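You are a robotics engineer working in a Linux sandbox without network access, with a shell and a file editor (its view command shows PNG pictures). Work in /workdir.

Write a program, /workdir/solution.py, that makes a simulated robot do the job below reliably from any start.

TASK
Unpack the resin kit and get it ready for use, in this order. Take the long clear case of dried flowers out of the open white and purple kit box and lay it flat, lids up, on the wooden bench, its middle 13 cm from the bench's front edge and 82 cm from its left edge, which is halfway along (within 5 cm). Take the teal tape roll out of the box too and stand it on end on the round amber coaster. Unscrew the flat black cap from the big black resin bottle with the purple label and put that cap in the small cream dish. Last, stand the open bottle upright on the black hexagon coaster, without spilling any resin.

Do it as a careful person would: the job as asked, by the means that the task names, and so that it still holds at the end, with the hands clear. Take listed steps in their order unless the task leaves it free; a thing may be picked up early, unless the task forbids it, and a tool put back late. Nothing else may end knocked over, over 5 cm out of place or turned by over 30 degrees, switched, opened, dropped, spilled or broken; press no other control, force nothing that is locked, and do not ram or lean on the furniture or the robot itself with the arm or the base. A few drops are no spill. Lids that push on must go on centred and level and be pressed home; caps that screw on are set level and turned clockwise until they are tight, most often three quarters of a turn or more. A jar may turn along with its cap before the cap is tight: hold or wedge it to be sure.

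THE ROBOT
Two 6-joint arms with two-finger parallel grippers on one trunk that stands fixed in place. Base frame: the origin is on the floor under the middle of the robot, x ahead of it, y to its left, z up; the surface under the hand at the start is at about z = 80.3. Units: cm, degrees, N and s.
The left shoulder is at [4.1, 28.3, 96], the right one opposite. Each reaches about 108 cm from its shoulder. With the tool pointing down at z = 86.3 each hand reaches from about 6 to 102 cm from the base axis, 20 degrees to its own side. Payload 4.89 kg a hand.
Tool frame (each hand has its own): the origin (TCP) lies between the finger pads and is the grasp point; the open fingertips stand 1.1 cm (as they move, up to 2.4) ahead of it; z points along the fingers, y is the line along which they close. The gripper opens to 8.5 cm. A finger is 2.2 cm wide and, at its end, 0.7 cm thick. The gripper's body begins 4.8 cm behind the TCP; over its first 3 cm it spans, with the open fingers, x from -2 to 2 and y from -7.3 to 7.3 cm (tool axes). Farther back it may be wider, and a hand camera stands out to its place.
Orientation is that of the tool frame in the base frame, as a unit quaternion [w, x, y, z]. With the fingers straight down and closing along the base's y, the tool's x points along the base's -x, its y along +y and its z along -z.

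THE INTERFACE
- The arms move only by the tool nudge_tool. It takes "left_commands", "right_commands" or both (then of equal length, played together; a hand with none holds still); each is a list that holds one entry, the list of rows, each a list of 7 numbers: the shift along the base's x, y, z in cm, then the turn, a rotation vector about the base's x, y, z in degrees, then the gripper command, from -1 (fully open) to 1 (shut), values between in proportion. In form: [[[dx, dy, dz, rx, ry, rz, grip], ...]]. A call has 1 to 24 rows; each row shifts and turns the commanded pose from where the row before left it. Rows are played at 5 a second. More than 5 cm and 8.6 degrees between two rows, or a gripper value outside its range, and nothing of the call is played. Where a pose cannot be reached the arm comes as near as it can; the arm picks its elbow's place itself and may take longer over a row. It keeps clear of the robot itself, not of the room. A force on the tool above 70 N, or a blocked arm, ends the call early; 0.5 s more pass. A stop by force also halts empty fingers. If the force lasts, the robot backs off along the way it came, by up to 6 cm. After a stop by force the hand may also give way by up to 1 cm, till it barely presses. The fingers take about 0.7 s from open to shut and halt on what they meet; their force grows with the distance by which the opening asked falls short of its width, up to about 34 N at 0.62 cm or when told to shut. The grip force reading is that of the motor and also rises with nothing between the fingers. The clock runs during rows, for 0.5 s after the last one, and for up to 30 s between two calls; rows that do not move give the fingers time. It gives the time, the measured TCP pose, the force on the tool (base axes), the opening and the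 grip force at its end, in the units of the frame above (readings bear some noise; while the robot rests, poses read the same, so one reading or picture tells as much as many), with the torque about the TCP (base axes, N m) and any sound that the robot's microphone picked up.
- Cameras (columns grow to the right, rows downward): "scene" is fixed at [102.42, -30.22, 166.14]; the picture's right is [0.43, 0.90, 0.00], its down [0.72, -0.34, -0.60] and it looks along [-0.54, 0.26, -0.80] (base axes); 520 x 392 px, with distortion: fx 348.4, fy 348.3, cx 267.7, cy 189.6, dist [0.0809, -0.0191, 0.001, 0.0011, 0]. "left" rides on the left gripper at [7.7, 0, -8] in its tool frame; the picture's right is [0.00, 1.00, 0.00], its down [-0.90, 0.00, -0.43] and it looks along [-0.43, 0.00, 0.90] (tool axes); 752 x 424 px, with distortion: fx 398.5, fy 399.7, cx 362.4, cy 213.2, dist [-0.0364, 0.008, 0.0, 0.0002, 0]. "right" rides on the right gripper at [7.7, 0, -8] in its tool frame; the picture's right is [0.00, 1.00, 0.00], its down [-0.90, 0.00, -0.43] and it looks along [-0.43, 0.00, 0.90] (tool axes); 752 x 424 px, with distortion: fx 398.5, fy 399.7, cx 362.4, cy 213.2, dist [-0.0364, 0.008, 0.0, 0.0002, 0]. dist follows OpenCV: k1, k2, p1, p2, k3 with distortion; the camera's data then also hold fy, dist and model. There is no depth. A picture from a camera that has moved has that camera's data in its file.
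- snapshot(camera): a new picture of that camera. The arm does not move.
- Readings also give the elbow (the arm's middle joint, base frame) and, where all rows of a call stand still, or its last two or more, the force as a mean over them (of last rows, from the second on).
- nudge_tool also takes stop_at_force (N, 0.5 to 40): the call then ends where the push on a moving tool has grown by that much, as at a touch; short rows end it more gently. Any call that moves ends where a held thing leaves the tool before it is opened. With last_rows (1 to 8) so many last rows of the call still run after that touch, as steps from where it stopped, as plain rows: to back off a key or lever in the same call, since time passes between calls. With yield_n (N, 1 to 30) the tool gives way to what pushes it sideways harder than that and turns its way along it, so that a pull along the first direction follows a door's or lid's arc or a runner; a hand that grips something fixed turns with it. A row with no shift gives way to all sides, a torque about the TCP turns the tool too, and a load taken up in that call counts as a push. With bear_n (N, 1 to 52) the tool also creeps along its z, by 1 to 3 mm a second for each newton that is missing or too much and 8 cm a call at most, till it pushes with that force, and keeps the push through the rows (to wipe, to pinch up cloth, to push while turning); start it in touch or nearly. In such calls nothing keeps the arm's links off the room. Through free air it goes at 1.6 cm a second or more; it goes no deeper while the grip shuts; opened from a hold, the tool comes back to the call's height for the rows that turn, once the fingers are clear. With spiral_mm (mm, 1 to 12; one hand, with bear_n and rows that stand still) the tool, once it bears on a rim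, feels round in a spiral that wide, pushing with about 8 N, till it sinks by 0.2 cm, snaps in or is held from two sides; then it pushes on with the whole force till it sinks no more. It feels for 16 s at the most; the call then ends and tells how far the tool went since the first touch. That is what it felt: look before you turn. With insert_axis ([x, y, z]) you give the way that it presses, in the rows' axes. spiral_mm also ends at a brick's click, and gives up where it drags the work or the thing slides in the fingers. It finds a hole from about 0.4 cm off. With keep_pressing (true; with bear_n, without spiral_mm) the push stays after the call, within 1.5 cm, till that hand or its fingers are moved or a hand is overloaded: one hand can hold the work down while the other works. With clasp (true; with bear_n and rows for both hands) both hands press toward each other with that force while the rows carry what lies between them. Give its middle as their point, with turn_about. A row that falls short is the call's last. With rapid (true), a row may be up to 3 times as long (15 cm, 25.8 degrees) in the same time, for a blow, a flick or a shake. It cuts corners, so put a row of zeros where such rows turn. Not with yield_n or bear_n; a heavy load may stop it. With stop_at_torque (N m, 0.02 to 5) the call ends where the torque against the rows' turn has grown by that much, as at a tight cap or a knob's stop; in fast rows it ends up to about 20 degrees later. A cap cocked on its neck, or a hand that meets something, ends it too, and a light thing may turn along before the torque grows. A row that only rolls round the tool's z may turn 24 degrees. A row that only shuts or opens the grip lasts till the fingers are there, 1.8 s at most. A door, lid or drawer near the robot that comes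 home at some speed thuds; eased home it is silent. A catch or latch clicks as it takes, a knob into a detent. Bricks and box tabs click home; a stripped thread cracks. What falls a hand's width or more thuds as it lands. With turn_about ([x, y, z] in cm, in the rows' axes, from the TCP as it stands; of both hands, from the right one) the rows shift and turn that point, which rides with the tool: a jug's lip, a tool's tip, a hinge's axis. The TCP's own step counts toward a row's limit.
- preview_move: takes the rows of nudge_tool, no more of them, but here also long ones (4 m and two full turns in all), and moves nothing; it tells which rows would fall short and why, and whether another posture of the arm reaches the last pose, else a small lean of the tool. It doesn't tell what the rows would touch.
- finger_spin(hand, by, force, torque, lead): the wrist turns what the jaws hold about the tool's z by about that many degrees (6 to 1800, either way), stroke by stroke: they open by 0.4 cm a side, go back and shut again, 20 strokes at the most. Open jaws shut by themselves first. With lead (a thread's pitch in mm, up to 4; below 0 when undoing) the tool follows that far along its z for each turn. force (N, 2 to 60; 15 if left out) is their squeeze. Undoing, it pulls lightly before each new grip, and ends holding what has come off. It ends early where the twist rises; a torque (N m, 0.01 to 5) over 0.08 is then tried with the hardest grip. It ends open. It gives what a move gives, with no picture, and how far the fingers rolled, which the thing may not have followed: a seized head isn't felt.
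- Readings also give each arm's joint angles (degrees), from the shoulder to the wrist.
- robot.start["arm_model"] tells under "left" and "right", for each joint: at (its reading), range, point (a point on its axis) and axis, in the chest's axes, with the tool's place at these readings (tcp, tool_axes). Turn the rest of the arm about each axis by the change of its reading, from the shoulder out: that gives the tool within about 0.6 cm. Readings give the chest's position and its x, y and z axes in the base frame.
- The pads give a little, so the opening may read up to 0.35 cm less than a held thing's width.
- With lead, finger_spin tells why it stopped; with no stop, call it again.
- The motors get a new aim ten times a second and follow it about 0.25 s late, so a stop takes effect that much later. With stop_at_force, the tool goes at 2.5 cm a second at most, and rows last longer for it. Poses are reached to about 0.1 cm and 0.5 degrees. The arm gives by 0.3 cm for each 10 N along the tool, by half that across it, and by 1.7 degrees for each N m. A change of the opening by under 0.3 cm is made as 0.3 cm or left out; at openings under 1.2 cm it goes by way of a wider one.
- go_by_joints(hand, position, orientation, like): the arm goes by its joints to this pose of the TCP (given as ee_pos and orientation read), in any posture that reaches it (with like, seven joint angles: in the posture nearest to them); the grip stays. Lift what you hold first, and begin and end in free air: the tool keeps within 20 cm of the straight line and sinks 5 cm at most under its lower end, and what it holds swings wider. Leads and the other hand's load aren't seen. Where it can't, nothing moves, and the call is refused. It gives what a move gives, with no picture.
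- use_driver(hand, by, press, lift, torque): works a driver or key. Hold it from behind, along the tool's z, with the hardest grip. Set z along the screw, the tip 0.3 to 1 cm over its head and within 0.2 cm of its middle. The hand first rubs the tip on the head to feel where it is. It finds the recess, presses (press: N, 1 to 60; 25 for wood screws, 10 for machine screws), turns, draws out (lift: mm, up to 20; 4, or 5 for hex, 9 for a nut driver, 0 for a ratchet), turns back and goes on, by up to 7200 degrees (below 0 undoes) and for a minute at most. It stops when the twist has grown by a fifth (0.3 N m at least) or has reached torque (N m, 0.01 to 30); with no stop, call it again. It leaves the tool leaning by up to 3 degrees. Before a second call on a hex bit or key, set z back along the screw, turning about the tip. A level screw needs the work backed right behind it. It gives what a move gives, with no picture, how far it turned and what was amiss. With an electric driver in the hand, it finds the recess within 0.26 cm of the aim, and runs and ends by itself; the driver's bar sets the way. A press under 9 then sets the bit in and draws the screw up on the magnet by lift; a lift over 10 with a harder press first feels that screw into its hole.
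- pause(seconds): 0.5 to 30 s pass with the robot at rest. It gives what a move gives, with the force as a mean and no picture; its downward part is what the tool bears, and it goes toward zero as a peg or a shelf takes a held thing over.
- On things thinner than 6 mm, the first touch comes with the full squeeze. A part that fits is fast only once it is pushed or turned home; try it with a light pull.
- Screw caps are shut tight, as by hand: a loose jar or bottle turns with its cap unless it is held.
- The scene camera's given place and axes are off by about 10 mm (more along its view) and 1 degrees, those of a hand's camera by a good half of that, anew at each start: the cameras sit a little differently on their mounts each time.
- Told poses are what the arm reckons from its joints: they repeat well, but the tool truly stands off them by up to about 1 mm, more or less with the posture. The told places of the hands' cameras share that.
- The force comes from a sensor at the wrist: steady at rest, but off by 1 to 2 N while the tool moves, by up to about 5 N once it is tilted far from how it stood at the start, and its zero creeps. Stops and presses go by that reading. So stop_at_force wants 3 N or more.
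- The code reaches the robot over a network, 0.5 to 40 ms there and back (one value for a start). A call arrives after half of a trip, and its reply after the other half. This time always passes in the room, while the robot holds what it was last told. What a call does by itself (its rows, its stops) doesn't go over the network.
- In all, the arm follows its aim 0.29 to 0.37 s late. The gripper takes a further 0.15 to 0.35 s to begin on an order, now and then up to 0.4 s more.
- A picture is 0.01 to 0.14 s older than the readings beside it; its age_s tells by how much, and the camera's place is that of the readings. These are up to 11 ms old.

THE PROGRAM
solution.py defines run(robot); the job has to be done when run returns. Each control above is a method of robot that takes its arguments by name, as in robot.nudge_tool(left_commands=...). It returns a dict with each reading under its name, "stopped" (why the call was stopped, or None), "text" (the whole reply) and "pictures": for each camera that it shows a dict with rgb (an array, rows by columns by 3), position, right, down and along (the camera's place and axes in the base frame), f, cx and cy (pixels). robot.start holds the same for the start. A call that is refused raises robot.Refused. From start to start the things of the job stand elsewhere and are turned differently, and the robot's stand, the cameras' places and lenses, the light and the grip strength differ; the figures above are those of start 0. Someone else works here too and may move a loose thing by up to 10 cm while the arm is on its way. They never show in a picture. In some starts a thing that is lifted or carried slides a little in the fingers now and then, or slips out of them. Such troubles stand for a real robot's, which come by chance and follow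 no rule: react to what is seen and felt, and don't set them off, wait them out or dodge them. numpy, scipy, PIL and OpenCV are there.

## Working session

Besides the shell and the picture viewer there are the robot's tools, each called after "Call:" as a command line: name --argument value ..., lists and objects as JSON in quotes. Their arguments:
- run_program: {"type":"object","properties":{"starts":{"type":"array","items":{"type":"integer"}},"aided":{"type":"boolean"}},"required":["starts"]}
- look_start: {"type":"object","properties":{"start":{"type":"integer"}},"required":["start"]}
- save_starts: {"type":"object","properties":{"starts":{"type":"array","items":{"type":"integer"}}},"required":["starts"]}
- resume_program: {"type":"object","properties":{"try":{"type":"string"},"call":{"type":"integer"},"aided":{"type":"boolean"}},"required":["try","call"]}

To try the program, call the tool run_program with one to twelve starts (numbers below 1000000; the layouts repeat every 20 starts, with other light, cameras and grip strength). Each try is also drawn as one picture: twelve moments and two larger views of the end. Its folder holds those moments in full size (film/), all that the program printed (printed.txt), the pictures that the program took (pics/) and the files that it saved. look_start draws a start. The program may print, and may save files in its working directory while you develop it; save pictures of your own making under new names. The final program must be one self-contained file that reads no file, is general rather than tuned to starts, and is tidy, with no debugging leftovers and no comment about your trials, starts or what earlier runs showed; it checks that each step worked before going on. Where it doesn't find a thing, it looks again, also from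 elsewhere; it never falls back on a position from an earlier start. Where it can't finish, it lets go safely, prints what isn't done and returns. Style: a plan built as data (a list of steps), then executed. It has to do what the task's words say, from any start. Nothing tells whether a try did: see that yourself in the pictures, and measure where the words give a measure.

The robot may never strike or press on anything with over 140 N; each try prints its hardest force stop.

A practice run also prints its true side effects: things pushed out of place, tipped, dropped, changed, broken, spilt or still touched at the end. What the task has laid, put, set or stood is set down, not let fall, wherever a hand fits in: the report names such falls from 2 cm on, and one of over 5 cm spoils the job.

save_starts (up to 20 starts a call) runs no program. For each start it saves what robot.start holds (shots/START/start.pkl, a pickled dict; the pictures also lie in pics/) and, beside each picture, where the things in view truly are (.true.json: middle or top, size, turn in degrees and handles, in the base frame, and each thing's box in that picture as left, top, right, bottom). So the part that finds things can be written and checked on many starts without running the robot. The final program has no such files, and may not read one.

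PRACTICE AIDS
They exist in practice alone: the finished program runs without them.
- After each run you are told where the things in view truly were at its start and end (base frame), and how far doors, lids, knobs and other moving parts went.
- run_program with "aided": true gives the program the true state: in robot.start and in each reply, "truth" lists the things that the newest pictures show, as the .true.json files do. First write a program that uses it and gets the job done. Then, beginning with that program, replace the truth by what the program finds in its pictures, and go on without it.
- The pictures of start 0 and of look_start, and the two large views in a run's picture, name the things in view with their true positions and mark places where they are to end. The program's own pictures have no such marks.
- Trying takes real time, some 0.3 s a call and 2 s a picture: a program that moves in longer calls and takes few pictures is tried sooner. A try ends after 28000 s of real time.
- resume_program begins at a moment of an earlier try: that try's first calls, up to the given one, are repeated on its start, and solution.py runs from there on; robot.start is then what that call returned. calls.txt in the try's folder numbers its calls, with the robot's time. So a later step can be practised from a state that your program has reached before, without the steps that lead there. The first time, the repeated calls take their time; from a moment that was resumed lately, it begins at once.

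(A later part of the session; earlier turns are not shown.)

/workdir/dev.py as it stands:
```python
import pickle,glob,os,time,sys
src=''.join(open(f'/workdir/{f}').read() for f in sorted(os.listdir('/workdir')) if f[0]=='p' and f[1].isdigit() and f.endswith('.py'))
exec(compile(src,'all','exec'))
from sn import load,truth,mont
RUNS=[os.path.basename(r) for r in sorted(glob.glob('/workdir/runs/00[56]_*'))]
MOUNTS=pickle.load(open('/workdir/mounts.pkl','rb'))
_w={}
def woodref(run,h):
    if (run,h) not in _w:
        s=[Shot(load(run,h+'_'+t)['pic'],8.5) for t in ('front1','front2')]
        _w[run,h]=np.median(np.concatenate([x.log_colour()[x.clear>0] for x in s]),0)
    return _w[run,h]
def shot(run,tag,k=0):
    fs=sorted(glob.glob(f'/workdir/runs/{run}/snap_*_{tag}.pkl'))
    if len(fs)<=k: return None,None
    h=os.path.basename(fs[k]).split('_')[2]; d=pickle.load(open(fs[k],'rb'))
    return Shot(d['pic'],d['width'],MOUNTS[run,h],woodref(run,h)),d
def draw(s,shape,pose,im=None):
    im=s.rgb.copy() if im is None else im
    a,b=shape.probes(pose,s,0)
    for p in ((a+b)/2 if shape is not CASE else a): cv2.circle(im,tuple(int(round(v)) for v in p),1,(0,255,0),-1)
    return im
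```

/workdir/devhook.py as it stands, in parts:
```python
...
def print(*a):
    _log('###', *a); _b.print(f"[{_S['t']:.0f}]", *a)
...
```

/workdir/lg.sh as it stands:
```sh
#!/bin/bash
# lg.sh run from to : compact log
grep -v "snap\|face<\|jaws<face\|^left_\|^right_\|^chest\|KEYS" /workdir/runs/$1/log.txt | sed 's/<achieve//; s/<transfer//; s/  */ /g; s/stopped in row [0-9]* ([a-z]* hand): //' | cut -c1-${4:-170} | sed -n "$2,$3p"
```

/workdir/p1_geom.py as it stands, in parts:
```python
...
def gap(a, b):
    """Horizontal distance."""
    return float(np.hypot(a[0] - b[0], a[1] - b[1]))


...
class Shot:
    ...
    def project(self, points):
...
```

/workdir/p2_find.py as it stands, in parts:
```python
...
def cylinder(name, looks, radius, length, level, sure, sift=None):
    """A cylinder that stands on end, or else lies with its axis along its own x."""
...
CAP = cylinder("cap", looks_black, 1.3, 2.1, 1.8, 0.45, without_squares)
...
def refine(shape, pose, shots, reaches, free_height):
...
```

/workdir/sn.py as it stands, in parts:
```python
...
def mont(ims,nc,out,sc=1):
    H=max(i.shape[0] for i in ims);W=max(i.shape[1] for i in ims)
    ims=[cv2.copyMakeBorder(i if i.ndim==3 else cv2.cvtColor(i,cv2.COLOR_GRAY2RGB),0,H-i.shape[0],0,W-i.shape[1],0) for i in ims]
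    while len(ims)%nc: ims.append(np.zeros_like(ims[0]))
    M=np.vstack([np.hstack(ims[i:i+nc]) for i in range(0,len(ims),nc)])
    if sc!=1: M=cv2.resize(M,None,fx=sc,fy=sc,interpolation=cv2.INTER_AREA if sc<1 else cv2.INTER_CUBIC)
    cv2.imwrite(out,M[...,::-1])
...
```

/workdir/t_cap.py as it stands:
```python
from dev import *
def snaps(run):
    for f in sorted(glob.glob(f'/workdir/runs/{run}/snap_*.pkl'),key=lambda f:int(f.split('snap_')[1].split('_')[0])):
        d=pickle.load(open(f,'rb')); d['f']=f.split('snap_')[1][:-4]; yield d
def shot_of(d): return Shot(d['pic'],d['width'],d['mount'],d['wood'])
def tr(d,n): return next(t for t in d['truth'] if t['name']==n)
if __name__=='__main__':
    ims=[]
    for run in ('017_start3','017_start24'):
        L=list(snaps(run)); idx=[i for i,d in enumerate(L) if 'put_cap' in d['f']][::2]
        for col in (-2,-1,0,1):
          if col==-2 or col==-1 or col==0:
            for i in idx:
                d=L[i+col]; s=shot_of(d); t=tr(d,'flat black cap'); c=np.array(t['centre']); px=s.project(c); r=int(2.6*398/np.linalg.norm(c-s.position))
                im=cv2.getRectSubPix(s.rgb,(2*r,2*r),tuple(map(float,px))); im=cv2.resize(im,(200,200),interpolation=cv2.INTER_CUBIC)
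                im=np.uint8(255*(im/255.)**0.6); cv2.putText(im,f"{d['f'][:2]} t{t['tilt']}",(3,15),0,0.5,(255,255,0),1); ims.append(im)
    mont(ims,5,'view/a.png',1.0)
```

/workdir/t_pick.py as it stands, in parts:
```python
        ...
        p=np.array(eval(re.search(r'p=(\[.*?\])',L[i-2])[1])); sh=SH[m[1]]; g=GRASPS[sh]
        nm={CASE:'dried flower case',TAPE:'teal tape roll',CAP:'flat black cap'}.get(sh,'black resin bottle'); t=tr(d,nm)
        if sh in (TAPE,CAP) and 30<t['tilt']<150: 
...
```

```bash
cd /workdir && for r in 12 0; do n=$(./lg.sh 020_start$r 1 2000 | grep -n "INJECT cap" | cut -d: -f1); echo "== $r"; ./lg.sh 020_start$r $((n)) $((n+95)) 165 | grep -v "NEAR\|park<\|rise<\|jaws<let_go" | cut -c1-150; done
```

```text
== 12
### INJECT cap drop at the neck 0.7167817782453945 0.0
171 358.4 twist_off<unscrew r p=[48.55, 9.98, 94.68] F=[0.0, 0.4, 0.1] w=2.76 rel=[0.1, -0.1, -1.5] yaw=-16.0 tilt=1 
172 359.8 twist_off<unscrew r p=[48.54, 9.97, 94.67] F=[0.0, 0.5, 0.2] w=2.76 rel=[-0.0, -0.1, -1.5] yaw=-16.0 tilt=0 
173 361.5 jaws<twist_off<unscrew r p=[48.54, 9.98, 94.67] F=[0.2, 0.7, 0.1] w=3.97 rel=[17.0, -3.8, -13.3] yaw=124.0 tilt=180 ['heard: thud']
174 363.4 jaws<twist_off<unscrew r p=[48.54, 9.98, 94.67] F=[0.0, 0.5, 0.2] w=0.0 rel=[17.0, -3.8, -13.3] yaw=124.0 tilt=180 
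### unscrew the cap: the cap is not between the fingers
175 364.7 let_go<let_go r p=[48.55, 9.98, 94.67] F=[0.0, 0.3, 0.2] w=0.0 
177 366.9 touch_down<let_go<let_go l p=[48.7, 11.48, 84.73] F=[-0.8, 1.4, 1.3] w=3.75 TOUCH 
179 371.1 let_go<let_go l p=[49.43, 22.21, 93.78] F=[-0.7, 2.0, -0.4] w=7.01 
 LOC resin bottle n=1 s=0.53 [47.6, 10.2, 80.3, 61.8] err=[-0.97, 0.35, 0.3] dyaw=-24.2 0.7s
185 386.9 look_down_on<look_down_on<pick r p=[46.07, 8.24, 101.56] F=[0.2, -0.1, 0.3] w=8.53 
 LOC resin bottle n=2 s=0.58 [48.5, 9.9, 80.3, 86.1] err=[-0.07, -0.0, 0.3] dyaw=0.1 1.2s
187 390.1 jaws<pick r p=[46.08, 8.25, 101.56] F=[0.1, -0.1, 0.3] w=7.04 
188 391.2 reach<pick r p=[48.62, 9.91, 101.62] F=[0.3, 0.1, 0.2] w=7.04 
189 394.9 feel_way<pick r p=[48.57, 9.99, 95.56] F=[0.0, 0.3, 0.5] w=7.04 
 AGREE resin bottle s=0.79
191 399.1 feel_way<pick r p=[48.6, 10.01, 88.3] F=[0.4, 0.6, -0.1] w=7.04 
192 401.0 jaws<shut_on<pick r p=[48.59, 10.0, 88.3] F=[0.2, -0.1, 0.2] w=3.75 rel=[0.0, -0.1, -2.6] yaw=-94.0 tilt=0 
193 402.1 touch_down<take_up<take_up r p=[48.59, 10.0, 88.3] F=[0.0, 0.8, 0.4] w=3.75 rel=[0.0, -0.1, -2.6] yaw=-94.0 tilt=0 TOUCH 
194 404.1 take_up<take_up<pick r p=[48.61, 10.01, 90.03] F=[0.7, -0.1, -2.0] w=3.75 rel=[-0.0, -0.1, -2.6] yaw=-94.0 tilt=0 
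195 406.0 carry<carry r p=[46.33, 10.03, 89.96] F=[0.1, 0.2, -1.6] w=3.75 rel=[-0.0, -0.1, -2.6] yaw=-94.0 tilt=0 
196 407.9 carry<carry r p=[44.25, 9.4, 90.03] F=[0.5, -0.1, -2.6] w=3.75 rel=[-0.0, -0.1, -2.6] yaw=-95.0 tilt=0 
197 409.8 carry<carry r p=[42.53, 8.01, 90.03] F=[0.2, -0.2, -2.2] w=3.75 rel=[-0.0, -0.1, -2.6] yaw=-96.0 tilt=0 
198 411.1 let_go<let_go r p=[42.53, 8.01, 90.02] F=[0.2, -0.2, -2.2] w=3.75 
199 413.6 touch_down<let_go<let_go r p=[42.53, 8.01, 88.31] F=[-0.1, 0.3, -1.6] w=3.75 TOUCH 
 LOC resin bottle n=1 s=0.65 [42.4, 7.9, 80.3, 85.5] err=[-0.09, 0.01, 0.3] dyaw=0.5 0.7s
206 428.0 steady_bottle<steady_bottle<unscrew r p=[42.43, 7.88, 102.76] F=[0.0, 0.5, 0.2] w=8.53 
207 431.5 reach<steady_bottle<steady_bottle l p=[43.34, 20.14, 93.72] F=[-1.2, 2.5, 0.1] w=7.01 
 LOC resin bottle n=2 s=0.77 [42.5, 7.9, 80.3, 84.8] err=[0.01, -0.02, 0.3] dyaw=-0.2 1.1s
209 433.8 reach<steady_bottle<steady_bottle l p=[43.21, 15.6, 89.87] F=[-0.8, 2.5, 0.7] w=7.01 
210 438.4 feel_way<steady_bottle<steady_bottle l p=[42.61, 9.44, 84.72] F=[-1.1, 2.8, 0.7] w=7.01 
211 441.0 jaws<steady_bottle<steady_bottle l p=[42.64, 9.44, 84.73] F=[-0.9, 2.5, 4.9] w=3.72 
212 442.9 jaws<unscrew r p=[42.41, 7.88, 102.77] F=[0.2, 0.5, 0.1] w=4.59 
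213 445.0 reach<unscrew r p=[42.49, 7.86, 96.57] F=[-0.4, -0.1, 0.1] w=4.59 
214 447.9 feel_way<unscrew r p=[42.51, 7.88, 92.69] F=[0.2, -0.3, 0.5] w=4.59 
215 449.8 jaws<unscrew r p=[42.49, 7.89, 92.7] F=[0.2, 1.2, 0.3] w=2.08 
216 451.7 jaws<unscrew r p=[42.48, 7.89, 92.7] F=[0.5, -0.1, 0.2] w=4.65 
218 453.8 touch_down<let_go<let_go l p=[42.64, 9.47, 84.72] F=[-0.2, 2.2, 1.2] w=3.72 TOUCH 
220 458.0 let_go<let_go<unscrew l p=[43.54, 20.14, 93.69] F=[-1.1, 2.4, -0.3] w=7.01 
 LOC cream dish n=1 s=0.83 [51.3, -54.8, 80.3, 0.0] err=[-0.23, 0.09, 0.3] 0.1s
 LOC cap n=1 s=0.81 [65.8, 6.2, 80.3, 0.0] err=[0.34, 0.01, 0.0] TILT=180 0.1s
 LOC cap~ n=1 s=0.80 [65.4, 6.3, 80.3, 83.9] err=[-0.1, 0.05, 0.0] dyaw=-40.1 TILT=180 0.3s
228 476.7 look_down_on<look_down_on<pick r p=[63.26, 4.81, 91.81] F=[0.3, 0.1, 0.4] w=8.53 
 LOC cap n=2 s=0.80 [65.7, 6.3, 80.3, 0.0] err=[0.21, 0.08, 0.0] TILT=180 0.2s
 LOC cap~ n=2 s=0.70 [65.5, 6.3, 80.3, 182.5] err=[-0.05, 0.13, 0.0] dyaw=58.5 TILT=180 0.5s
230 479.4 jaws<pick<stand r p=[63.25, 4.81, 91.84] F=[0.2, -0.1, 0.3] w=4.65 
231 480.3 reach<pick<stand r p=[65.68, 6.2, 91.86] F=[0.0, 0.0, 0.0] w=4.65 
232 483.9 feel_way<pick<stand r p=[65.7, 6.32, 85.94] F=[0.2, -0.3, 0.6] w=4.65 
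 AGREE cap s=0.89
234 486.6 feel_way<pick<stand r p=[65.72, 6.34, 83.0] F=[0.6, 0.3, 0.4] w=4.65 
235 488.5 jaws<shut_on<pick r p=[65.72, 6.34, 83.01] F=[0.6, 0.1, 0.3] w=2.67 rel=[-0.2, -0.0, -1.6] yaw=124.0 tilt=180 
236 489.7 carry<carry r p=[65.62, 6.28, 84.92] F=[-0.1, 0.2, 0.1] w=2.67 rel=[-0.2, -0.1, -1.6] yaw=124.0 tilt=180 
237 495.2 carry<carry r p=[56.44, -26.5, 85.05] F=[0.1, 0.3, 0.4] w=2.64 rel=[-0.1, -0.2, -1.1] yaw=179.0 tilt=180 
238 497.5 carry<carry r p=[51.03, -33.47, 85.03] F=[0.3, 0.1, 0.5] w=2.64 rel=[-0.0, -0.1, -1.1] yaw=-167.0 tilt=180 
239 498.8 let_go<let_go r p=[51.03, -33.46, 85.03] F=[0.4, 0.2, 0.1] w=2.64 
240 502.0 touch_down<let_go<let_go r p=[51.06, -33.48, 82.41] F=[0.3, -0.1, 0.3] w=2.64 TOUCH 
 LOC cap n=1 s=0.82 [50.9, -33.7, 80.3, 0.0] err=[-0.11, 0.05, 0.3] TILT=180 0.1s
 LOC cap~ n=1 s=0.74 [50.7, -33.7, 80.3, 180.2] err=[-0.32, 0.05, 0.3] dyaw=-12.8 TILT=180 0.3s
246 515.1 look_down_on<look_down_on<stand r p=[47.94, -33.34, 91.86] F=[0.1, -0.3, 0.7] w=8.49 
 LOC cap n=2 s=0.78 [51.0, -33.7, 80.3, 0.0] err=[-0.02, -0.02, 0.3] TILT=180 0.2s
 LOC cap~ n=2 s=0.61 [50.9, -33.8, 80.3, 81.7] err=[-0.09, -0.13, 0.3] dyaw=68.7 TILT=180 0.5s
248 517.9 jaws<quarter_turn<stand r p=[47.94, -33.34, 91.87] F=[0.4, -0.1, 0.1] w=4.59 
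249 519.8 reach<quarter_turn<stand r p=[51.11, -31.9, 89.82] F=[0.0, -0.5, -0.7] w=4.59 
250 524.0 feel_way<quarter_turn<stand r p=[51.17, -31.91, 82.83] F=[0.3, -0.5, -0.4] w=4.59 
251 526.1 jaws<shut_on<quarter_turn r p=[51.17, -31.91, 82.84] F=[0.1, -0.7, -0.1] w=2.64 rel=[-0.2, -1.8, -1.7] yaw=-167.0 tilt=180 
252 527.4 quarter_turn<stand<put_away r p=[51.09, -31.96, 85.07] F=[-0.2, -0.8, -0.4] w=2.64 rel=[-0.2, -1.7, -1.8] yaw=-167.0 tilt=180 
253 530.5 quarter_turn<stand<put_away r p=[51.08, -31.94, 85.09] F=[0.8, 1.3, 1.2] w=2.64 rel=[0.1, 1.7, -1.9] yaw=175.0 tilt=90 
254 531.9 let_go<let_go<quarter_turn r p=[51.09, -31.95, 85.09] F=[0.9, 1.3, 1.3] w=2.64 
255 534.4 touch_down<let_go<let_go r p=[51.11, -31.95, 83.21] F=[1.0, 1.0, 2.1] w=2.64 TOUCH 
== 0
### INJECT cap drop at the neck 1.6605975666900334 1.0
171 339.9 twist_off<unscrew r p=[52.53, -8.49, 95.74] F=[0.1, -0.1, -0.3] w=2.76 rel=[-0.0, -0.0, -1.5] yaw=-14.0 tilt=0 
172 341.5 twist_off<unscrew r p=[53.52, -8.45, 95.76] F=[-0.3, -0.1, -0.2] w=2.76 rel=[-0.0, -0.1, -1.6] yaw=-14.0 tilt=0 
173 343.2 jaws<twist_off<unscrew r p=[53.52, -8.45, 95.76] F=[-0.3, -0.1, -0.4] w=4.08 rel=[-0.0, -0.1, -1.6] yaw=-14.0 tilt=0 
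174 345.0 jaws<twist_off<unscrew r p=[53.52, -8.45, 95.76] F=[-0.3, -0.1, -0.2] w=0.0 rel=[-0.0, -0.1, -1.6] yaw=-14.0 tilt=0 
### unscrew the cap: the cap is not between the fingers
175 346.3 let_go<let_go r p=[53.52, -8.45, 95.76] F=[-0.3, -0.2, -0.1] w=0.0 
177 348.4 touch_down<let_go<let_go l p=[52.68, -7.07, 84.78] F=[-1.7, -1.3, -0.8] w=3.77 TOUCH 
179 352.3 let_go<let_go l p=[53.5, 3.69, 93.69] F=[-1.1, -1.4, -1.6] w=7.01 
 LOC resin bottle n=1 s=0.61 [52.5, -8.6, 80.3, 81.2] err=[-0.07, 0.01, 0.3] dyaw=-3.8 0.6s
185 368.4 look_down_on<look_down_on<pick r p=[49.82, -9.82, 101.61] F=[-0.4, -0.3, 0.0] w=8.47 
 LOC resin bottle n=2 s=0.69 [52.5, -8.7, 80.3, 86.7] err=[-0.06, -0.11, 0.3] dyaw=1.7 1.0s
187 371.1 jaws<pick r p=[49.81, -9.82, 101.61] F=[-0.3, -0.3, 0.1] w=7.01 
188 372.2 reach<pick r p=[52.58, -8.61, 101.62] F=[-0.7, -0.4, -0.1] w=7.01 
189 375.9 feel_way<pick r p=[52.52, -8.69, 95.62] F=[-0.2, 0.0, -0.3] w=7.01 
 AGREE resin bottle s=0.84
191 380.1 feel_way<pick r p=[52.64, -8.72, 88.26] F=[0.3, -0.1, 0.6] w=7.01 
192 382.6 jaws<shut_on<pick r p=[52.64, -8.71, 88.26] F=[0.4, 0.2, 0.5] w=3.77 rel=[-0.0, 0.1, -2.6] yaw=-94.0 tilt=0 
193 383.6 touch_down<take_up<take_up r p=[52.64, -8.71, 88.26] F=[0.1, 0.2, 0.5] w=3.77 rel=[-0.0, 0.1, -2.6] yaw=-94.0 tilt=0 TOUCH 
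194 385.4 take_up<take_up<pick r p=[52.61, -8.71, 89.95] F=[-0.2, -0.3, -2.7] w=3.77 rel=[-0.0, 0.1, -2.5] yaw=-94.0 tilt=0 
195 387.3 carry<carry r p=[50.39, -9.13, 90.01] F=[0.4, 0.2, -2.4] w=3.77 rel=[0.0, 0.0, -2.6] yaw=-95.0 tilt=0 
196 389.2 carry<carry r p=[49.44, -11.39, 89.94] F=[-0.1, 0.2, -2.8] w=3.77 rel=[-0.0, 0.1, -2.5] yaw=-95.0 tilt=0 
197 391.0 carry<carry r p=[49.99, -13.81, 89.97] F=[0.0, 0.3, -2.3] w=3.77 rel=[-0.1, 0.1, -2.6] yaw=-95.0 tilt=0 
198 392.9 carry<carry r p=[51.01, -15.96, 89.99] F=[-0.3, 0.2, -2.6] w=3.77 rel=[-0.0, 0.1, -2.6] yaw=-96.0 tilt=0 
199 394.2 let_go<let_go r p=[51.01, -15.96, 89.99] F=[-0.3, 0.3, -2.5] w=3.77 
200 396.4 touch_down<let_go<let_go r p=[51.0, -16.0, 88.29] F=[-0.3, -0.2, -1.9] w=3.77 TOUCH 
 LOC resin bottle n=1 s=0.59 [50.7, -16.0, 80.3, 84.2] err=[-0.3, -0.05, 0.3] dyaw=-0.8 0.6s
207 410.3 steady_bottle<steady_bottle<unscrew r p=[50.7, -15.9, 102.73] F=[-1.2, -0.3, -0.3] w=8.52 
208 415.5 reach<steady_bottle<steady_bottle l p=[51.84, -3.68, 93.79] F=[-1.7, -0.7, -1.3] w=7.01 
 LOC resin bottle n=2 s=0.73 [51.0, -16.0, 80.3, 85.6] err=[-0.01, -0.11, 0.3] dyaw=0.6 1.1s
210 418.0 reach<steady_bottle<steady_bottle l p=[51.61, -8.25, 89.79] F=[-1.4, -0.8, -0.9] w=7.01 
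211 422.4 feel_way<steady_bottle<steady_bottle l p=[51.12, -14.34, 84.79] F=[-1.6, -0.8, -1.0] w=7.01 
212 424.2 jaws<steady_bottle<steady_bottle l p=[51.11, -14.34, 84.79] F=[-1.4, -1.0, -0.9] w=3.77 
213 426.1 jaws<unscrew r p=[50.7, -15.9, 102.73] F=[-0.7, -0.6, -0.5] w=4.61 
214 428.2 reach<unscrew r p=[50.99, -16.04, 96.58] F=[-0.2, 0.1, 0.3] w=4.61 
215 431.0 feel_way<unscrew r p=[51.0, -16.02, 92.67] F=[0.0, -0.3, 0.0] w=4.61 
216 432.8 jaws<unscrew r p=[50.97, -15.98, 92.67] F=[-0.1, -0.1, 0.4] w=2.04 
217 434.5 jaws<unscrew r p=[50.97, -15.98, 92.67] F=[0.2, -0.3, 0.4] w=4.63 
219 436.6 touch_down<let_go<let_go l p=[51.11, -14.33, 84.79] F=[-1.5, -0.3, -0.8] w=3.72 TOUCH 
221 440.6 let_go<let_go<unscrew l p=[52.02, -3.67, 93.78] F=[-1.4, -1.2, -1.6] w=7.01 
 LOC cream dish n=1 s=0.31 [43.1, -23.8, 80.3, 0.0] err=[8.06, 7.18, 0.3] 0.1s
 LOC cream dish n=1 s=0.91 [35.0, -31.2, 80.3, 0.0] err=[-0.05, -0.2, 0.3] 0.1s
 LOC cap n=1 s=0.42 [67.5, -9.3, 80.3, 0.0] err=[0.91, -0.24, 0.5] TILT=92 0.1s
 LOC cap~ n=1 s=0.56 [66.7, -9.2, 80.3, 59.5] err=[0.11, -0.06, 0.5] dyaw=-85.5 TILT=92 0.3s
231 458.5 look_down_on<look_down_on<pick r p=[63.84, -10.02, 91.89] F=[-0.2, 0.1, 0.0] w=8.52 
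 LOC cap n=2 s=0.30 [65.7, -10.7, 80.3, 0.0] err=[-0.93, -1.6, 0.5] TILT=92 0.1s
 LOC cap~ n=2 s=0.50 [66.7, -9.1, 80.3, 58.3] err=[0.13, -0.01, 0.5] dyaw=-86.7 TILT=92 0.5s
233 461.1 jaws<pick<stand r p=[63.84, -10.03, 91.9] F=[-0.2, -0.1, 0.1] w=4.63 
234 462.1 reach<pick<stand r p=[66.7, -9.13, 91.92] F=[-0.7, -0.7, -0.5] w=4.63 
235 464.3 feel_way<pick<stand r p=[66.71, -9.12, 89.02] F=[-0.2, -0.3, 0.4] w=4.61 TOUCH 
### put the cap in the cream dish: something is in the way of the right hand
 LOC cream dish n=1 s=0.32 [43.1, -23.9, 80.3, 0.0] err=[8.1, 7.15, 0.3] 0.1s
 LOC cream dish n=1 s=0.91 [35.0, -31.2, 80.3, 0.0] err=[-0.04, -0.21, 0.3] 0.1s
 LOC cap n=1 s=0.42 [67.3, -9.3, 80.3, 0.0] err=[0.65, -0.24, 0.5] TILT=92 0.1s
 LOC cap~ n=1 s=0.61 [66.7, -9.1, 80.3, 59.0] err=[0.07, -0.04, 0.5] dyaw=-86.0 TILT=92 0.3s
244 479.8 look_down_on<look_down_on<pick r p=[63.86, -10.04, 91.88] F=[-0.2, -0.1, 0.3] w=8.52 
 LOC cap n=2 s=0.37 [66.8, -8.9, 80.3, 0.0] err=[0.23, 0.21, 0.5] TILT=92 0.1s
 LOC cap~ n=2 s=0.53 [66.7, -9.1, 80.3, 57.8] err=[0.09, -0.01, 0.5] dyaw=-87.2 TILT=92 0.4s
246 482.2 jaws<pick<stand r p=[63.86, -10.04, 91.89] F=[-0.3, -0.2, 0.2] w=4.63 
247 483.1 reach<pick<stand r p=[66.67, -9.12, 91.91] F=[-0.5, -0.5, -0.3] w=4.63 
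248 485.2 feel_way<pick<stand r p=[66.69, -9.11, 89.02] F=[-0.7, 0.3, 0.8] w=4.63 TOUCH 
### put the cap in the cream dish: something is in the way of the right hand
 LOC cream dish n=1 s=0.33 [43.0, -23.8, 80.3, 0.0] err=[8.04, 7.2, 0.3] 0.1s
 LOC cream dish n=1 s=0.91 [34.9, -31.2, 80.3, 0.0] err=[-0.06, -0.22, 0.3] 0.1s
 LOC cap n=1 s=0.36 [66.6, -8.8, 80.3, 0.0] err=[0.0, 0.27, 0.5] TILT=92 0.1s
```

```bash
cd /workdir && r=4; n=$(./lg.sh 020_start$r 1 2000 | grep -n "something is in the way" | head -1| cut -d: -f1); ./lg.sh 020_start$r $((n-12)) $((n+85)) 165 | grep -v "NEAR\|park<\|rise<\|jaws<let_go\|jaws<pick\|reach<pick\|cream dish n" | cut -c1-150;  r=13; n=$(./lg.sh 020_start$r 1 2000 | grep -n "askew" | head -1| cut -d: -f1); echo ==13;  ./lg.sh 020_start$r $((n-32)) $((n+5)) 165 | grep -v "NEAR\|park<\|rise<\|jaws<let_go\|jaws<pick\|reach<pick\|cream dish n" | cut -c1-150
```

```text
 LOC cap~ n=1 s=0.66 [71.2, -1.1, 80.3, 24.3] err=[-0.2, 0.28, 0.5] dyaw=-74.7 TILT=91 0.3s
234 474.1 look_down_on<look_down_on<pick r p=[68.48, -2.32, 91.91] F=[-0.2, 0.1, 0.6] w=8.51 
 LOC cap n=2 s=0.40 [71.5, -1.1, 80.3, 0.0] err=[0.15, 0.34, 0.5] TILT=91 0.2s
 LOC cap~ n=2 s=0.50 [71.4, -1.2, 80.3, 197.8] err=[0.02, 0.21, 0.5] dyaw=-81.2 TILT=91 0.5s
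238 481.6 feel_way<pick<stand r p=[71.38, -1.29, 85.86] F=[0.0, -0.2, 0.7] w=4.65 
 AGREE cap s=0.81
240 483.3 feel_way<pick<stand r p=[71.41, -1.2, 84.55] F=[-0.6, -0.7, 1.9] w=4.65 TOUCH 
### put the cap in the cream dish: something is in the way of the right hand
 LOC cap n=1 s=0.57 [71.6, -1.5, 80.3, 0.0] err=[0.18, -0.06, 0.5] TILT=91 0.1s
 LOC cap~ n=1 s=0.61 [71.4, -1.3, 80.3, 12.0] err=[-0.05, 0.09, 0.5] dyaw=-87.0 TILT=91 0.3s
247 496.1 look_down_on<look_down_on<pick r p=[68.86, -2.58, 91.95] F=[-0.3, 0.0, 0.4] w=8.51 
 LOC cap n=2 s=0.42 [71.6, -1.2, 80.3, 0.0] err=[0.24, 0.22, 0.5] TILT=91 0.2s
 LOC cap~ n=2 s=0.47 [71.4, -1.2, 80.3, 7.6] err=[0.05, 0.16, 0.5] dyaw=88.6 TILT=91 0.5s
251 504.0 feel_way<pick<stand r p=[71.42, -1.21, 85.93] F=[0.9, 0.0, 0.1] w=4.65 
 AGREE cap s=0.85
253 506.6 feel_way<pick<stand r p=[71.47, -1.26, 83.0] F=[-0.3, 0.1, 0.3] w=4.65 
254 508.5 jaws<shut_on<pick r p=[71.47, -1.26, 83.01] F=[-0.1, 0.0, 0.2] w=2.81 rel=[-0.1, -0.0, -1.3] yaw=98.0 tilt=91 
255 511.1 carry<carry r p=[71.46, -1.27, 92.01] F=[0.5, 0.1, -0.4] w=2.81 rel=[-0.1, -0.0, -1.3] yaw=98.0 tilt=91 
256 516.6 carry<carry r p=[59.56, -25.53, 84.98] F=[-0.3, 0.2, 0.2] w=2.81 rel=[-0.1, 0.0, -1.4] yaw=175.0 tilt=91 
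257 517.7 carry<carry r p=[59.56, -25.51, 84.97] F=[-0.4, 0.2, 0.2] w=2.81 rel=[0.0, 0.0, -1.4] yaw=175.0 tilt=91 
258 519.0 let_go<let_go r p=[59.56, -25.51, 84.98] F=[-0.1, 0.3, 0.2] w=2.81 
259 521.9 touch_down<let_go<let_go r p=[59.52, -25.54, 82.67] F=[0.1, -0.3, 1.6] w=2.76 TOUCH 
 LOC cap n=1 s=0.39 [58.9, -25.8, 80.3, 0.0] err=[-0.58, -0.16, 0.9] TILT=90 0.1s
 LOC cap~ n=1 s=0.63 [58.9, -25.6, 80.3, 87.8] err=[-0.63, -0.0, 0.9] dyaw=-87.2 TILT=90 0.3s
265 534.7 look_down_on<look_down_on<stand r p=[55.83, -25.74, 91.88] F=[-0.2, 0.0, 0.3] w=8.51 
 LOC cap n=2 s=0.46 [59.5, -25.7, 80.3, 0.0] err=[-0.02, -0.13, 0.9] TILT=90 0.2s
 LOC cap~ n=2 s=0.58 [59.4, -25.7, 80.3, -2.1] err=[-0.12, -0.14, 0.9] dyaw=2.9 TILT=90 0.4s
### put the cap in the cream dish: the cap lies askew
 LOC cap n=1 s=0.37 [59.0, -25.8, 80.3, 0.0] err=[-0.54, -0.15, 0.9] TILT=90 0.1s
 LOC cap~ n=1 s=0.63 [58.9, -25.6, 80.3, 87.8] err=[-0.64, -0.01, 0.9] dyaw=-87.2 TILT=90 0.3s
272 546.1 look_down_on<look_down_on<pick r p=[55.89, -25.77, 91.88] F=[0.5, -0.5, 0.5] w=8.51 
 LOC cap n=2 s=0.45 [59.5, -25.7, 80.3, 0.0] err=[-0.05, -0.15, 0.9] TILT=90 0.2s
 LOC cap~ n=2 s=0.58 [59.4, -25.7, 80.3, -3.2] err=[-0.11, -0.15, 0.9] dyaw=1.8 TILT=90 0.4s
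276 555.5 feel_way<pick<stand r p=[59.38, -25.72, 85.84] F=[0.4, 0.0, 1.0] w=4.6 
 AGREE cap s=0.74
278 558.1 feel_way<pick<stand r p=[59.36, -25.75, 83.01] F=[-0.3, -0.4, 0.5] w=4.6 
279 560.0 jaws<shut_on<pick r p=[59.36, -25.75, 83.02] F=[-0.2, 0.0, 0.3] w=2.16 rel=[0.2, 0.1, -1.7] yaw=177.0 tilt=90 
280 561.2 carry<carry r p=[59.36, -25.74, 84.96] F=[0.5, 0.9, -0.7] w=2.16 rel=[0.2, 0.0, -1.7] yaw=177.0 tilt=90 
281 564.7 carry<carry r p=[59.48, -25.59, 85.04] F=[0.1, -0.5, 0.0] w=2.16 rel=[0.0, 0.2, -1.6] yaw=-95.0 tilt=90 
282 566.0 let_go<let_go r p=[59.48, -25.59, 85.04] F=[-0.2, -0.6, 0.1] w=2.16 
283 568.7 touch_down<let_go<let_go r p=[59.51, -25.61, 83.02] F=[0.2, -0.4, 1.5] w=2.16 TOUCH 
 LOC cap n=1 s=0.57 [59.5, -25.4, 80.3, 0.0] err=[0.03, 0.04, 0.9] TILT=90 0.1s
 LOC cap~ n=1 s=0.57 [59.0, -25.5, 80.3, 82.4] err=[-0.46, -0.06, 0.9] dyaw=-2.6 TILT=90 0.3s
289 581.5 look_down_on<look_down_on<stand r p=[56.49, -25.46, 91.89] F=[0.6, -0.2, 0.2] w=8.51 
 LOC cap n=2 s=0.47 [59.5, -25.4, 80.3, 0.0] err=[0.04, -0.01, 0.9] TILT=90 0.1s
 LOC cap~ n=2 s=0.54 [59.5, -25.4, 80.3, 173.4] err=[-0.04, -0.04, 0.9] dyaw=88.4 TILT=90 0.5s
### put the cap in the cream dish: the cap lies askew
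 LOC cap n=1 s=0.57 [59.5, -25.4, 80.3, 0.0] err=[0.02, 0.03, 0.9] TILT=90 0.1s
 LOC cap~ n=1 s=0.58 [59.3, -25.4, 80.3, -3.1] err=[-0.2, -0.01, 0.9] dyaw=-88.1 TILT=90 0.3s
296 593.1 look_down_on<look_down_on<pick r p=[56.53, -25.55, 91.89] F=[0.4, -0.9, 0.4] w=8.51 
 LOC cap n=2 s=0.47 [59.5, -25.4, 80.3, 0.0] err=[0.02, -0.03, 0.9] TILT=90 0.2s
 LOC cap~ n=2 s=0.53 [59.5, -25.4, 80.3, 173.4] err=[-0.03, -0.05, 0.9] dyaw=88.4 TILT=90 0.5s
300 602.8 feel_way<pick<stand r p=[59.43, -25.39, 85.9] F=[-0.2, -0.3, 1.2] w=4.6 
 AGREE cap s=0.74
==13
 LOC cap n=1 s=0.58 [64.6, -13.9, 80.3, 0.0] err=[-0.53, -0.04, 0.7] TILT=90 0.1s
 LOC cap~ n=1 s=0.70 [64.6, -13.9, 80.3, 106.9] err=[-0.49, 0.02, 0.7] dyaw=88.9 TILT=90 0.3s
250 500.8 look_down_on<look_down_on<pick r p=[61.66, -14.55, 91.92] F=[-0.2, 0.1, 0.0] w=8.53 
 LOC cap n=2 s=0.51 [65.0, -13.9, 80.3, 0.0] err=[-0.07, -0.03, 0.7] TILT=90 0.1s
 LOC cap~ n=2 s=0.59 [65.0, -13.9, 80.3, 18.6] err=[-0.05, 0.0, 0.7] dyaw=0.6 TILT=90 0.4s
254 509.9 feel_way<pick<stand r p=[65.01, -13.84, 85.9] F=[-0.1, 0.1, 0.1] w=4.6 
 AGREE cap s=0.73
256 512.5 feel_way<pick<stand r p=[65.07, -13.97, 83.0] F=[0.2, 0.2, 0.0] w=4.6 
257 514.4 jaws<shut_on<pick r p=[65.07, -13.97, 83.0] F=[0.3, 0.3, 0.2] w=2.16 rel=[0.1, 0.1, -1.7] yaw=18.0 tilt=90 
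258 515.5 carry<carry r p=[65.07, -13.97, 85.08] F=[0.3, -0.2, -0.9] w=2.16 rel=[0.1, 0.1, -1.7] yaw=18.0 tilt=90 
259 518.4 carry<carry r p=[64.49, -25.94, 84.94] F=[0.3, 0.6, -0.4] w=2.16 rel=[0.0, 0.1, -1.6] yaw=84.0 tilt=90 
260 519.7 let_go<let_go r p=[64.49, -25.93, 84.94] F=[0.1, 0.8, -0.4] w=2.16 
261 522.3 touch_down<let_go<let_go r p=[64.49, -25.95, 82.98] F=[0.2, 0.6, 0.4] w=2.16 TOUCH 
 LOC cap n=1 s=0.58 [64.5, -25.8, 80.3, 0.0] err=[-0.04, -0.01, 0.7] TILT=90 0.1s
 LOC cap~ n=1 s=0.60 [64.0, -25.8, 80.3, 261.1] err=[-0.46, -0.03, 0.7] dyaw=-3.9 TILT=90 0.3s
267 534.9 look_down_on<look_down_on<stand r p=[61.53, -25.99, 91.97] F=[0.0, 0.4, -0.1] w=8.53 
 LOC cap n=2 s=0.52 [64.6, -25.8, 80.3, 0.0] err=[0.1, -0.05, 0.7] TILT=90 0.1s
 LOC cap~ n=2 s=0.61 [64.5, -25.9, 80.3, 173.4] err=[-0.03, -0.1, 0.7] dyaw=88.4 TILT=90 0.5s
### put the cap in the cream dish: the cap lies askew
 LOC cap n=1 s=0.58 [64.5, -25.8, 80.3, 0.0] err=[-0.03, -0.04, 0.7] TILT=90 0.1s
```

```bash
cd /workdir && cat > t_cap4.py <<'EOF'
from t_cap import *
def disc(size,ppc): return cv2.getStructuringElement(cv2.MORPH_ELLIPSE,(int(size*ppc)|1,)*2)
op=lambda t,p,s: cv2.morphologyEx(t,cv2.MORPH_OPEN,disc(s,p))
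cl=lambda t,p,s: cv2.morphologyEx(t,cv2.MORPH_CLOSE,disc(s,p))
VAR={'none':None,'c.55':lambda t,p:cl(t,p,.55),'new':without_squares}
ims=[]; F=CAP.forms[1]
for run in sorted(glob.glob('/workdir/runs/0[12][0-9]_*')):
    run=run.split('/')[-1]
    if int(run[:3])<14: continue
    L=list(snaps(run))
    for i,d in enumerate(L):
        if 'look_down_on' not in d['f']: continue
        t=tr(d,'flat black cap') if any(t['name']=='flat black cap' for t in d['truth']) else None
        if t is None or t['centre'][2]>83 or gap(t['centre'],d['pic']['position'])>12 or not 60<t['tilt']<120: continue
        if gap(tr(d,'black resin bottle')['centre'],t['centre'])<8: continue
        c=np.array(t['centre']); out=f"{run[:3]}_{run[9:]:3s} {d['f'][:2]} z{c[2]} yaw{t['yaw']+90:5.0f}"
        for k,v in VAR.items():
            F.sift=v; a,b=shot_of(L[i-1]),shot_of(d); out+=' |'
            for sh in ([a],[b],[a,b]):
                r=[refine(F,np.r_[c[:2],80.3,t['yaw']+y],sh,(0.35,0.12),False)[0] for y in (90,0)]
                out+=f" {r[0]-r[1]:+.2f}"
        print(out)
        for s in (a,b):
            px=s.project(c); r=int(2.6*398/np.linalg.norm(c-s.position))
            im=cv2.getRectSubPix(draw(s,F,np.r_[c[:2],80.3,t['yaw']+90]) if 0 else s.rgb,(2*r,2*r),tuple(map(float,px))); im=cv2.resize(im,(130,130),interpolation=cv2.INTER_CUBIC)
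            im=np.uint8(255*(im/255.)**0.6); cv2.putText(im,f"{run[1:3]}_{run[9:]} {d['f'][:2]}",(3,12),0,0.4,(255,255,0),1); ims.append(im)
mont(ims,10,'view/a.png',1.0)
EOF
python3 t_cap4.py
```

```text
014_19  46 z81.6 yaw  -49 | +0.12 +0.01 +0.09 | +0.10 +0.03 +0.08 | +0.07 +0.02 +0.08
014_3   51 z81.5 yaw    3 | +0.11 +0.18 +0.27 | +0.12 +0.25 +0.28 | +0.09 +0.21 +0.25
016_3   45 z81.3 yaw   -5 | +0.16 +0.06 +0.06 | +0.14 +0.05 +0.06 | +0.16 +0.03 +0.05
017_24  36 z81.6 yaw  -39 | +0.08 +0.06 +0.14 | +0.09 +0.03 +0.11 | +0.08 +0.03 +0.10
017_24  39 z81.3 yaw  265 | +0.20 +0.04 +0.19 | +0.22 +0.06 +0.17 | +0.19 +0.06 +0.15
017_24  47 z81.3 yaw  265 | +0.27 -0.03 +0.19 | +0.23 -0.04 +0.14 | +0.25 -0.05 +0.12
017_24  55 z81.3 yaw  266 | +0.29 +0.00 +0.02 | +0.08 +0.00 -0.03 | +0.15 -0.02 -0.04
017_24  60 z81.3 yaw  266 | +0.34 +0.00 +0.07 | +0.15 +0.00 +0.03 | +0.15 -0.01 +0.02
017_3   43 z81.6 yaw   84 | +0.24 +0.13 +0.18 | +0.09 +0.14 +0.14 | +0.06 +0.15 +0.13
017_3   51 z81.6 yaw   85 | +0.37 +0.05 +0.22 | +0.17 +0.06 +0.12 | +0.14 +0.07 +0.11
020_0   49 z81.7 yaw   55 | +0.13 -0.24 +0.04 | +0.15 +0.02 +0.08 | +0.13 -0.01 +0.06
020_0   53 z81.7 yaw   55 | +0.13 -0.06 +0.05 | +0.11 +0.03 +0.11 | +0.11 +0.00 +0.09
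020_0   57 z81.7 yaw   55 | +0.16 -0.22 +0.05 | +0.14 +0.05 +0.10 | +0.16 +0.02 +0.08
020_0   61 z81.7 yaw   55 | +0.20 -0.21 +0.03 | +0.13 +0.04 +0.10 | +0.13 +0.01 +0.08
020_0   65 z81.7 yaw   55 | +0.12 -0.24 +0.04 | +0.10 +0.04 +0.10 | +0.10 +0.01 +0.08
020_0   69 z81.7 yaw   55 | +0.18 -0.20 +0.07 | +0.13 +0.01 +0.11 | +0.11 +0.00 +0.10
020_0   73 z81.7 yaw   55 | +0.13 -0.23 +0.05 | +0.12 +0.03 +0.11 | +0.11 +0.01 +0.09
020_0   77 z81.7 yaw   55 | +0.12 -0.19 +0.06 | +0.09 -0.01 +0.09 | +0.09 +0.02 +0.08
020_12  50 z81.3 yaw  266 | +0.25 +0.05 +0.20 | +0.26 +0.05 +0.21 | +0.22 +0.04 +0.18
020_13  50 z81.3 yaw  108 | +0.15 +0.04 -0.04 | +0.15 -0.02 -0.00 | +0.10 -0.02 -0.00
020_13  53 z81.3 yaw  175 | +0.05 +0.21 +0.14 | +0.03 +0.24 +0.15 | -0.00 +0.22 +0.13
020_13  56 z81.3 yaw  175 | +0.05 +0.21 +0.16 | +0.07 +0.23 +0.17 | +0.00 +0.20 +0.15
020_13  59 z81.3 yaw   85 | +0.35 +0.05 +0.11 | +0.31 +0.04 +0.12 | +0.25 +0.03 +0.12
020_13  63 z81.3 yaw   85 | +0.22 +0.00 +0.13 | +0.20 +0.03 +0.04 | +0.16 +0.03 +0.05
020_4   47 z81.7 yaw  189 | +0.05 -0.07 +0.05 | +0.13 +0.08 +0.04 | +0.08 +0.08 +0.06
020_4   51 z81.7 yaw  189 | +0.08 +0.01 +0.04 | +0.11 -0.01 +0.02 | +0.15 -0.03 +0.04
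020_4   54 z81.3 yaw  265 | +0.27 -0.10 -0.03 | +0.25 -0.09 -0.03 | +0.26 -0.10 -0.04
020_4   57 z81.3 yaw  265 | +0.30 -0.08 -0.03 | +0.32 -0.08 -0.03 | +0.27 -0.09 -0.04
020_4   60 z81.3 yaw   -5 | -0.01 +0.22 +0.14 | +0.02 +0.20 +0.13 | -0.00 +0.19 +0.10
020_4   63 z81.3 yaw   -5 | -0.02 +0.21 +0.13 | +0.03 +0.19 +0.12 | +0.01 +0.19 +0.09
020_4   66 z81.3 yaw  265 | +0.23 -0.09 -0.02 | +0.25 -0.09 -0.01 | +0.21 -0.10 -0.02
020_4   69 z81.3 yaw  265 | +0.28 -0.12 -0.06 | +0.31 -0.12 -0.05 | +0.26 -0.13 -0.05
020_4   72 z81.3 yaw   -5 | -0.01 +0.21 +0.14 | +0.02 +0.20 +0.13 | +0.01 +0.19 +0.10
020_4   75 z81.3 yaw   -5 | -0.01 +0.24 +0.16 | +0.02 +0.19 +0.16 | -0.00 +0.19 +0.12
020_4   78 z81.3 yaw  266 | +0.22 -0.11 -0.04 | +0.26 -0.09 -0.04 | +0.23 -0.10 -0.05
020_4   81 z81.3 yaw  266 | +0.23 -0.11 -0.05 | +0.28 -0.11 -0.04 | +0.25 -0.10 -0.04
020_4   84 z81.3 yaw   -5 | -0.02 +0.23 +0.15 | +0.04 +0.21 +0.12 | +0.01 +0.21 +0.09
020_4   87 z81.3 yaw   -5 | -0.01 +0.22 +0.13 | +0.04 +0.19 +0.12 | +0.02 +0.19 +0.09
020_4   90 z81.3 yaw  265 | +0.26 -0.06 +0.00 | +0.29 -0.05 +0.03 | +0.26 -0.06 +0.01
```

View /workdir/view/a.png

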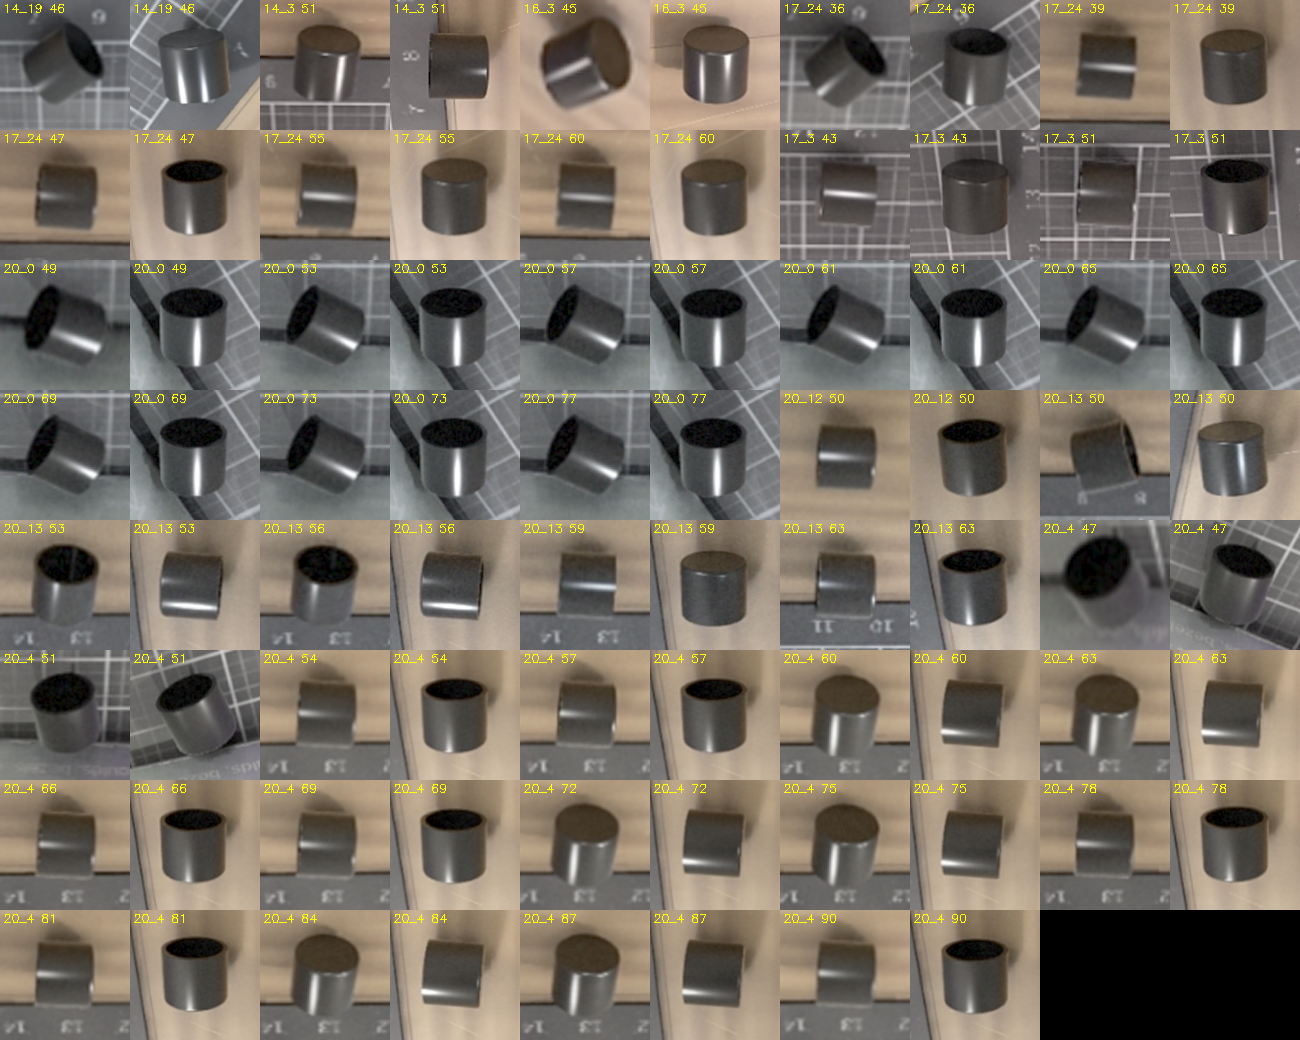

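```bash
cd /workdir && cat > t_cap5.py <<'EOF'
from t_cap import *
D=[]
for run in sorted(glob.glob('/workdir/runs/0[12][0-9]_*')):
    run=run.split('/')[-1]
    if int(run[:3])<14: continue
    L=list(snaps(run)); k=0
    for i,d in enumerate(L):
        if 'look_down_on' not in d['f']: continue
        t=tr(d,'flat black cap') if any(t['name']=='flat black cap' for t in d['truth']) else None
        if t is None or t['centre'][2]>83 or gap(t['centre'],d['pic']['position'])>12 or not 60<t['tilt']<120: continue
        if gap(tr(d,'black resin bottle')['centre'],t['centre'])<8: continue
        k+=1
        if k>6 or (run=='020_start0' and k>2): continue
        D.append((run,t,shot_of(L[i-1]),shot_of(d)))
print(D[0][1])
for r,l,fh,sf in ((1.3,2.1,0,without_squares),(1.3,2.1,1,without_squares),(1.35,2.1,1,without_squares),(1.35,2.15,1,without_squares),(1.4,2.15,1,without_squares),(1.35,2.1,1,None),(1.35,2.1,0,without_squares)):
    F=cylinder('cap',looks_black,r,l,1.8,.45,sf).forms[1]; M=[];S=[]
    for run,t,a,b in D:
        c=np.array(t['centre'])
        q=[refine(F,np.r_[c[:2],80.3,t['yaw']+y],[a,b],(0.8,0.35,0.12),fh) for y in (90,0)]
        M.append(q[0][0]-q[1][0]); S.append(q[0][0])
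    print(r,l,fh,sf is not None,'score',np.mean(S).round(3),'margins',np.sort(M)[:10].round(2),np.median(M).round(2))
EOF
python3 t_cap5.py
```

```text
{'name': 'flat black cap', 'centre': [64.7, -3.7, 81.6], 'size': [2.8, 2.7, 2.2], 'yaw': -139.0, 'tilt': 90, 'foot_top_z': [79.9, 83.4]}
1.3 2.1 0 True score 0.582 margins [-0.04 -0.04 -0.04 -0.    0.02  0.04  0.05  0.05  0.05  0.06] 0.09
1.3 2.1 1 True score 0.665 margins [0.04 0.07 0.08 0.08 0.09 0.1  0.1  0.11 0.11 0.11] 0.12
1.35 2.1 1 True score 0.62 margins [0.02 0.04 0.05 0.05 0.05 0.06 0.06 0.07 0.07 0.08] 0.08
1.35 2.15 1 True score 0.603 margins [0.02 0.05 0.05 0.05 0.05 0.06 0.06 0.06 0.06 0.06] 0.07
1.4 2.15 1 True score 0.568 margins [-0.02 -0.01 -0.    0.    0.02  0.02  0.03  0.03  0.03  0.03] 0.04
1.35 2.1 1 False score 0.683 margins [-0.1  -0.02 -0.01  0.01  0.03  0.03  0.04  0.07  0.07  0.08] 0.09
1.35 2.1 0 True score 0.527 margins [-0.08 -0.07 -0.06 -0.03 -0.03 -0.02 -0.    0.01  0.01  0.03] 0.04
```

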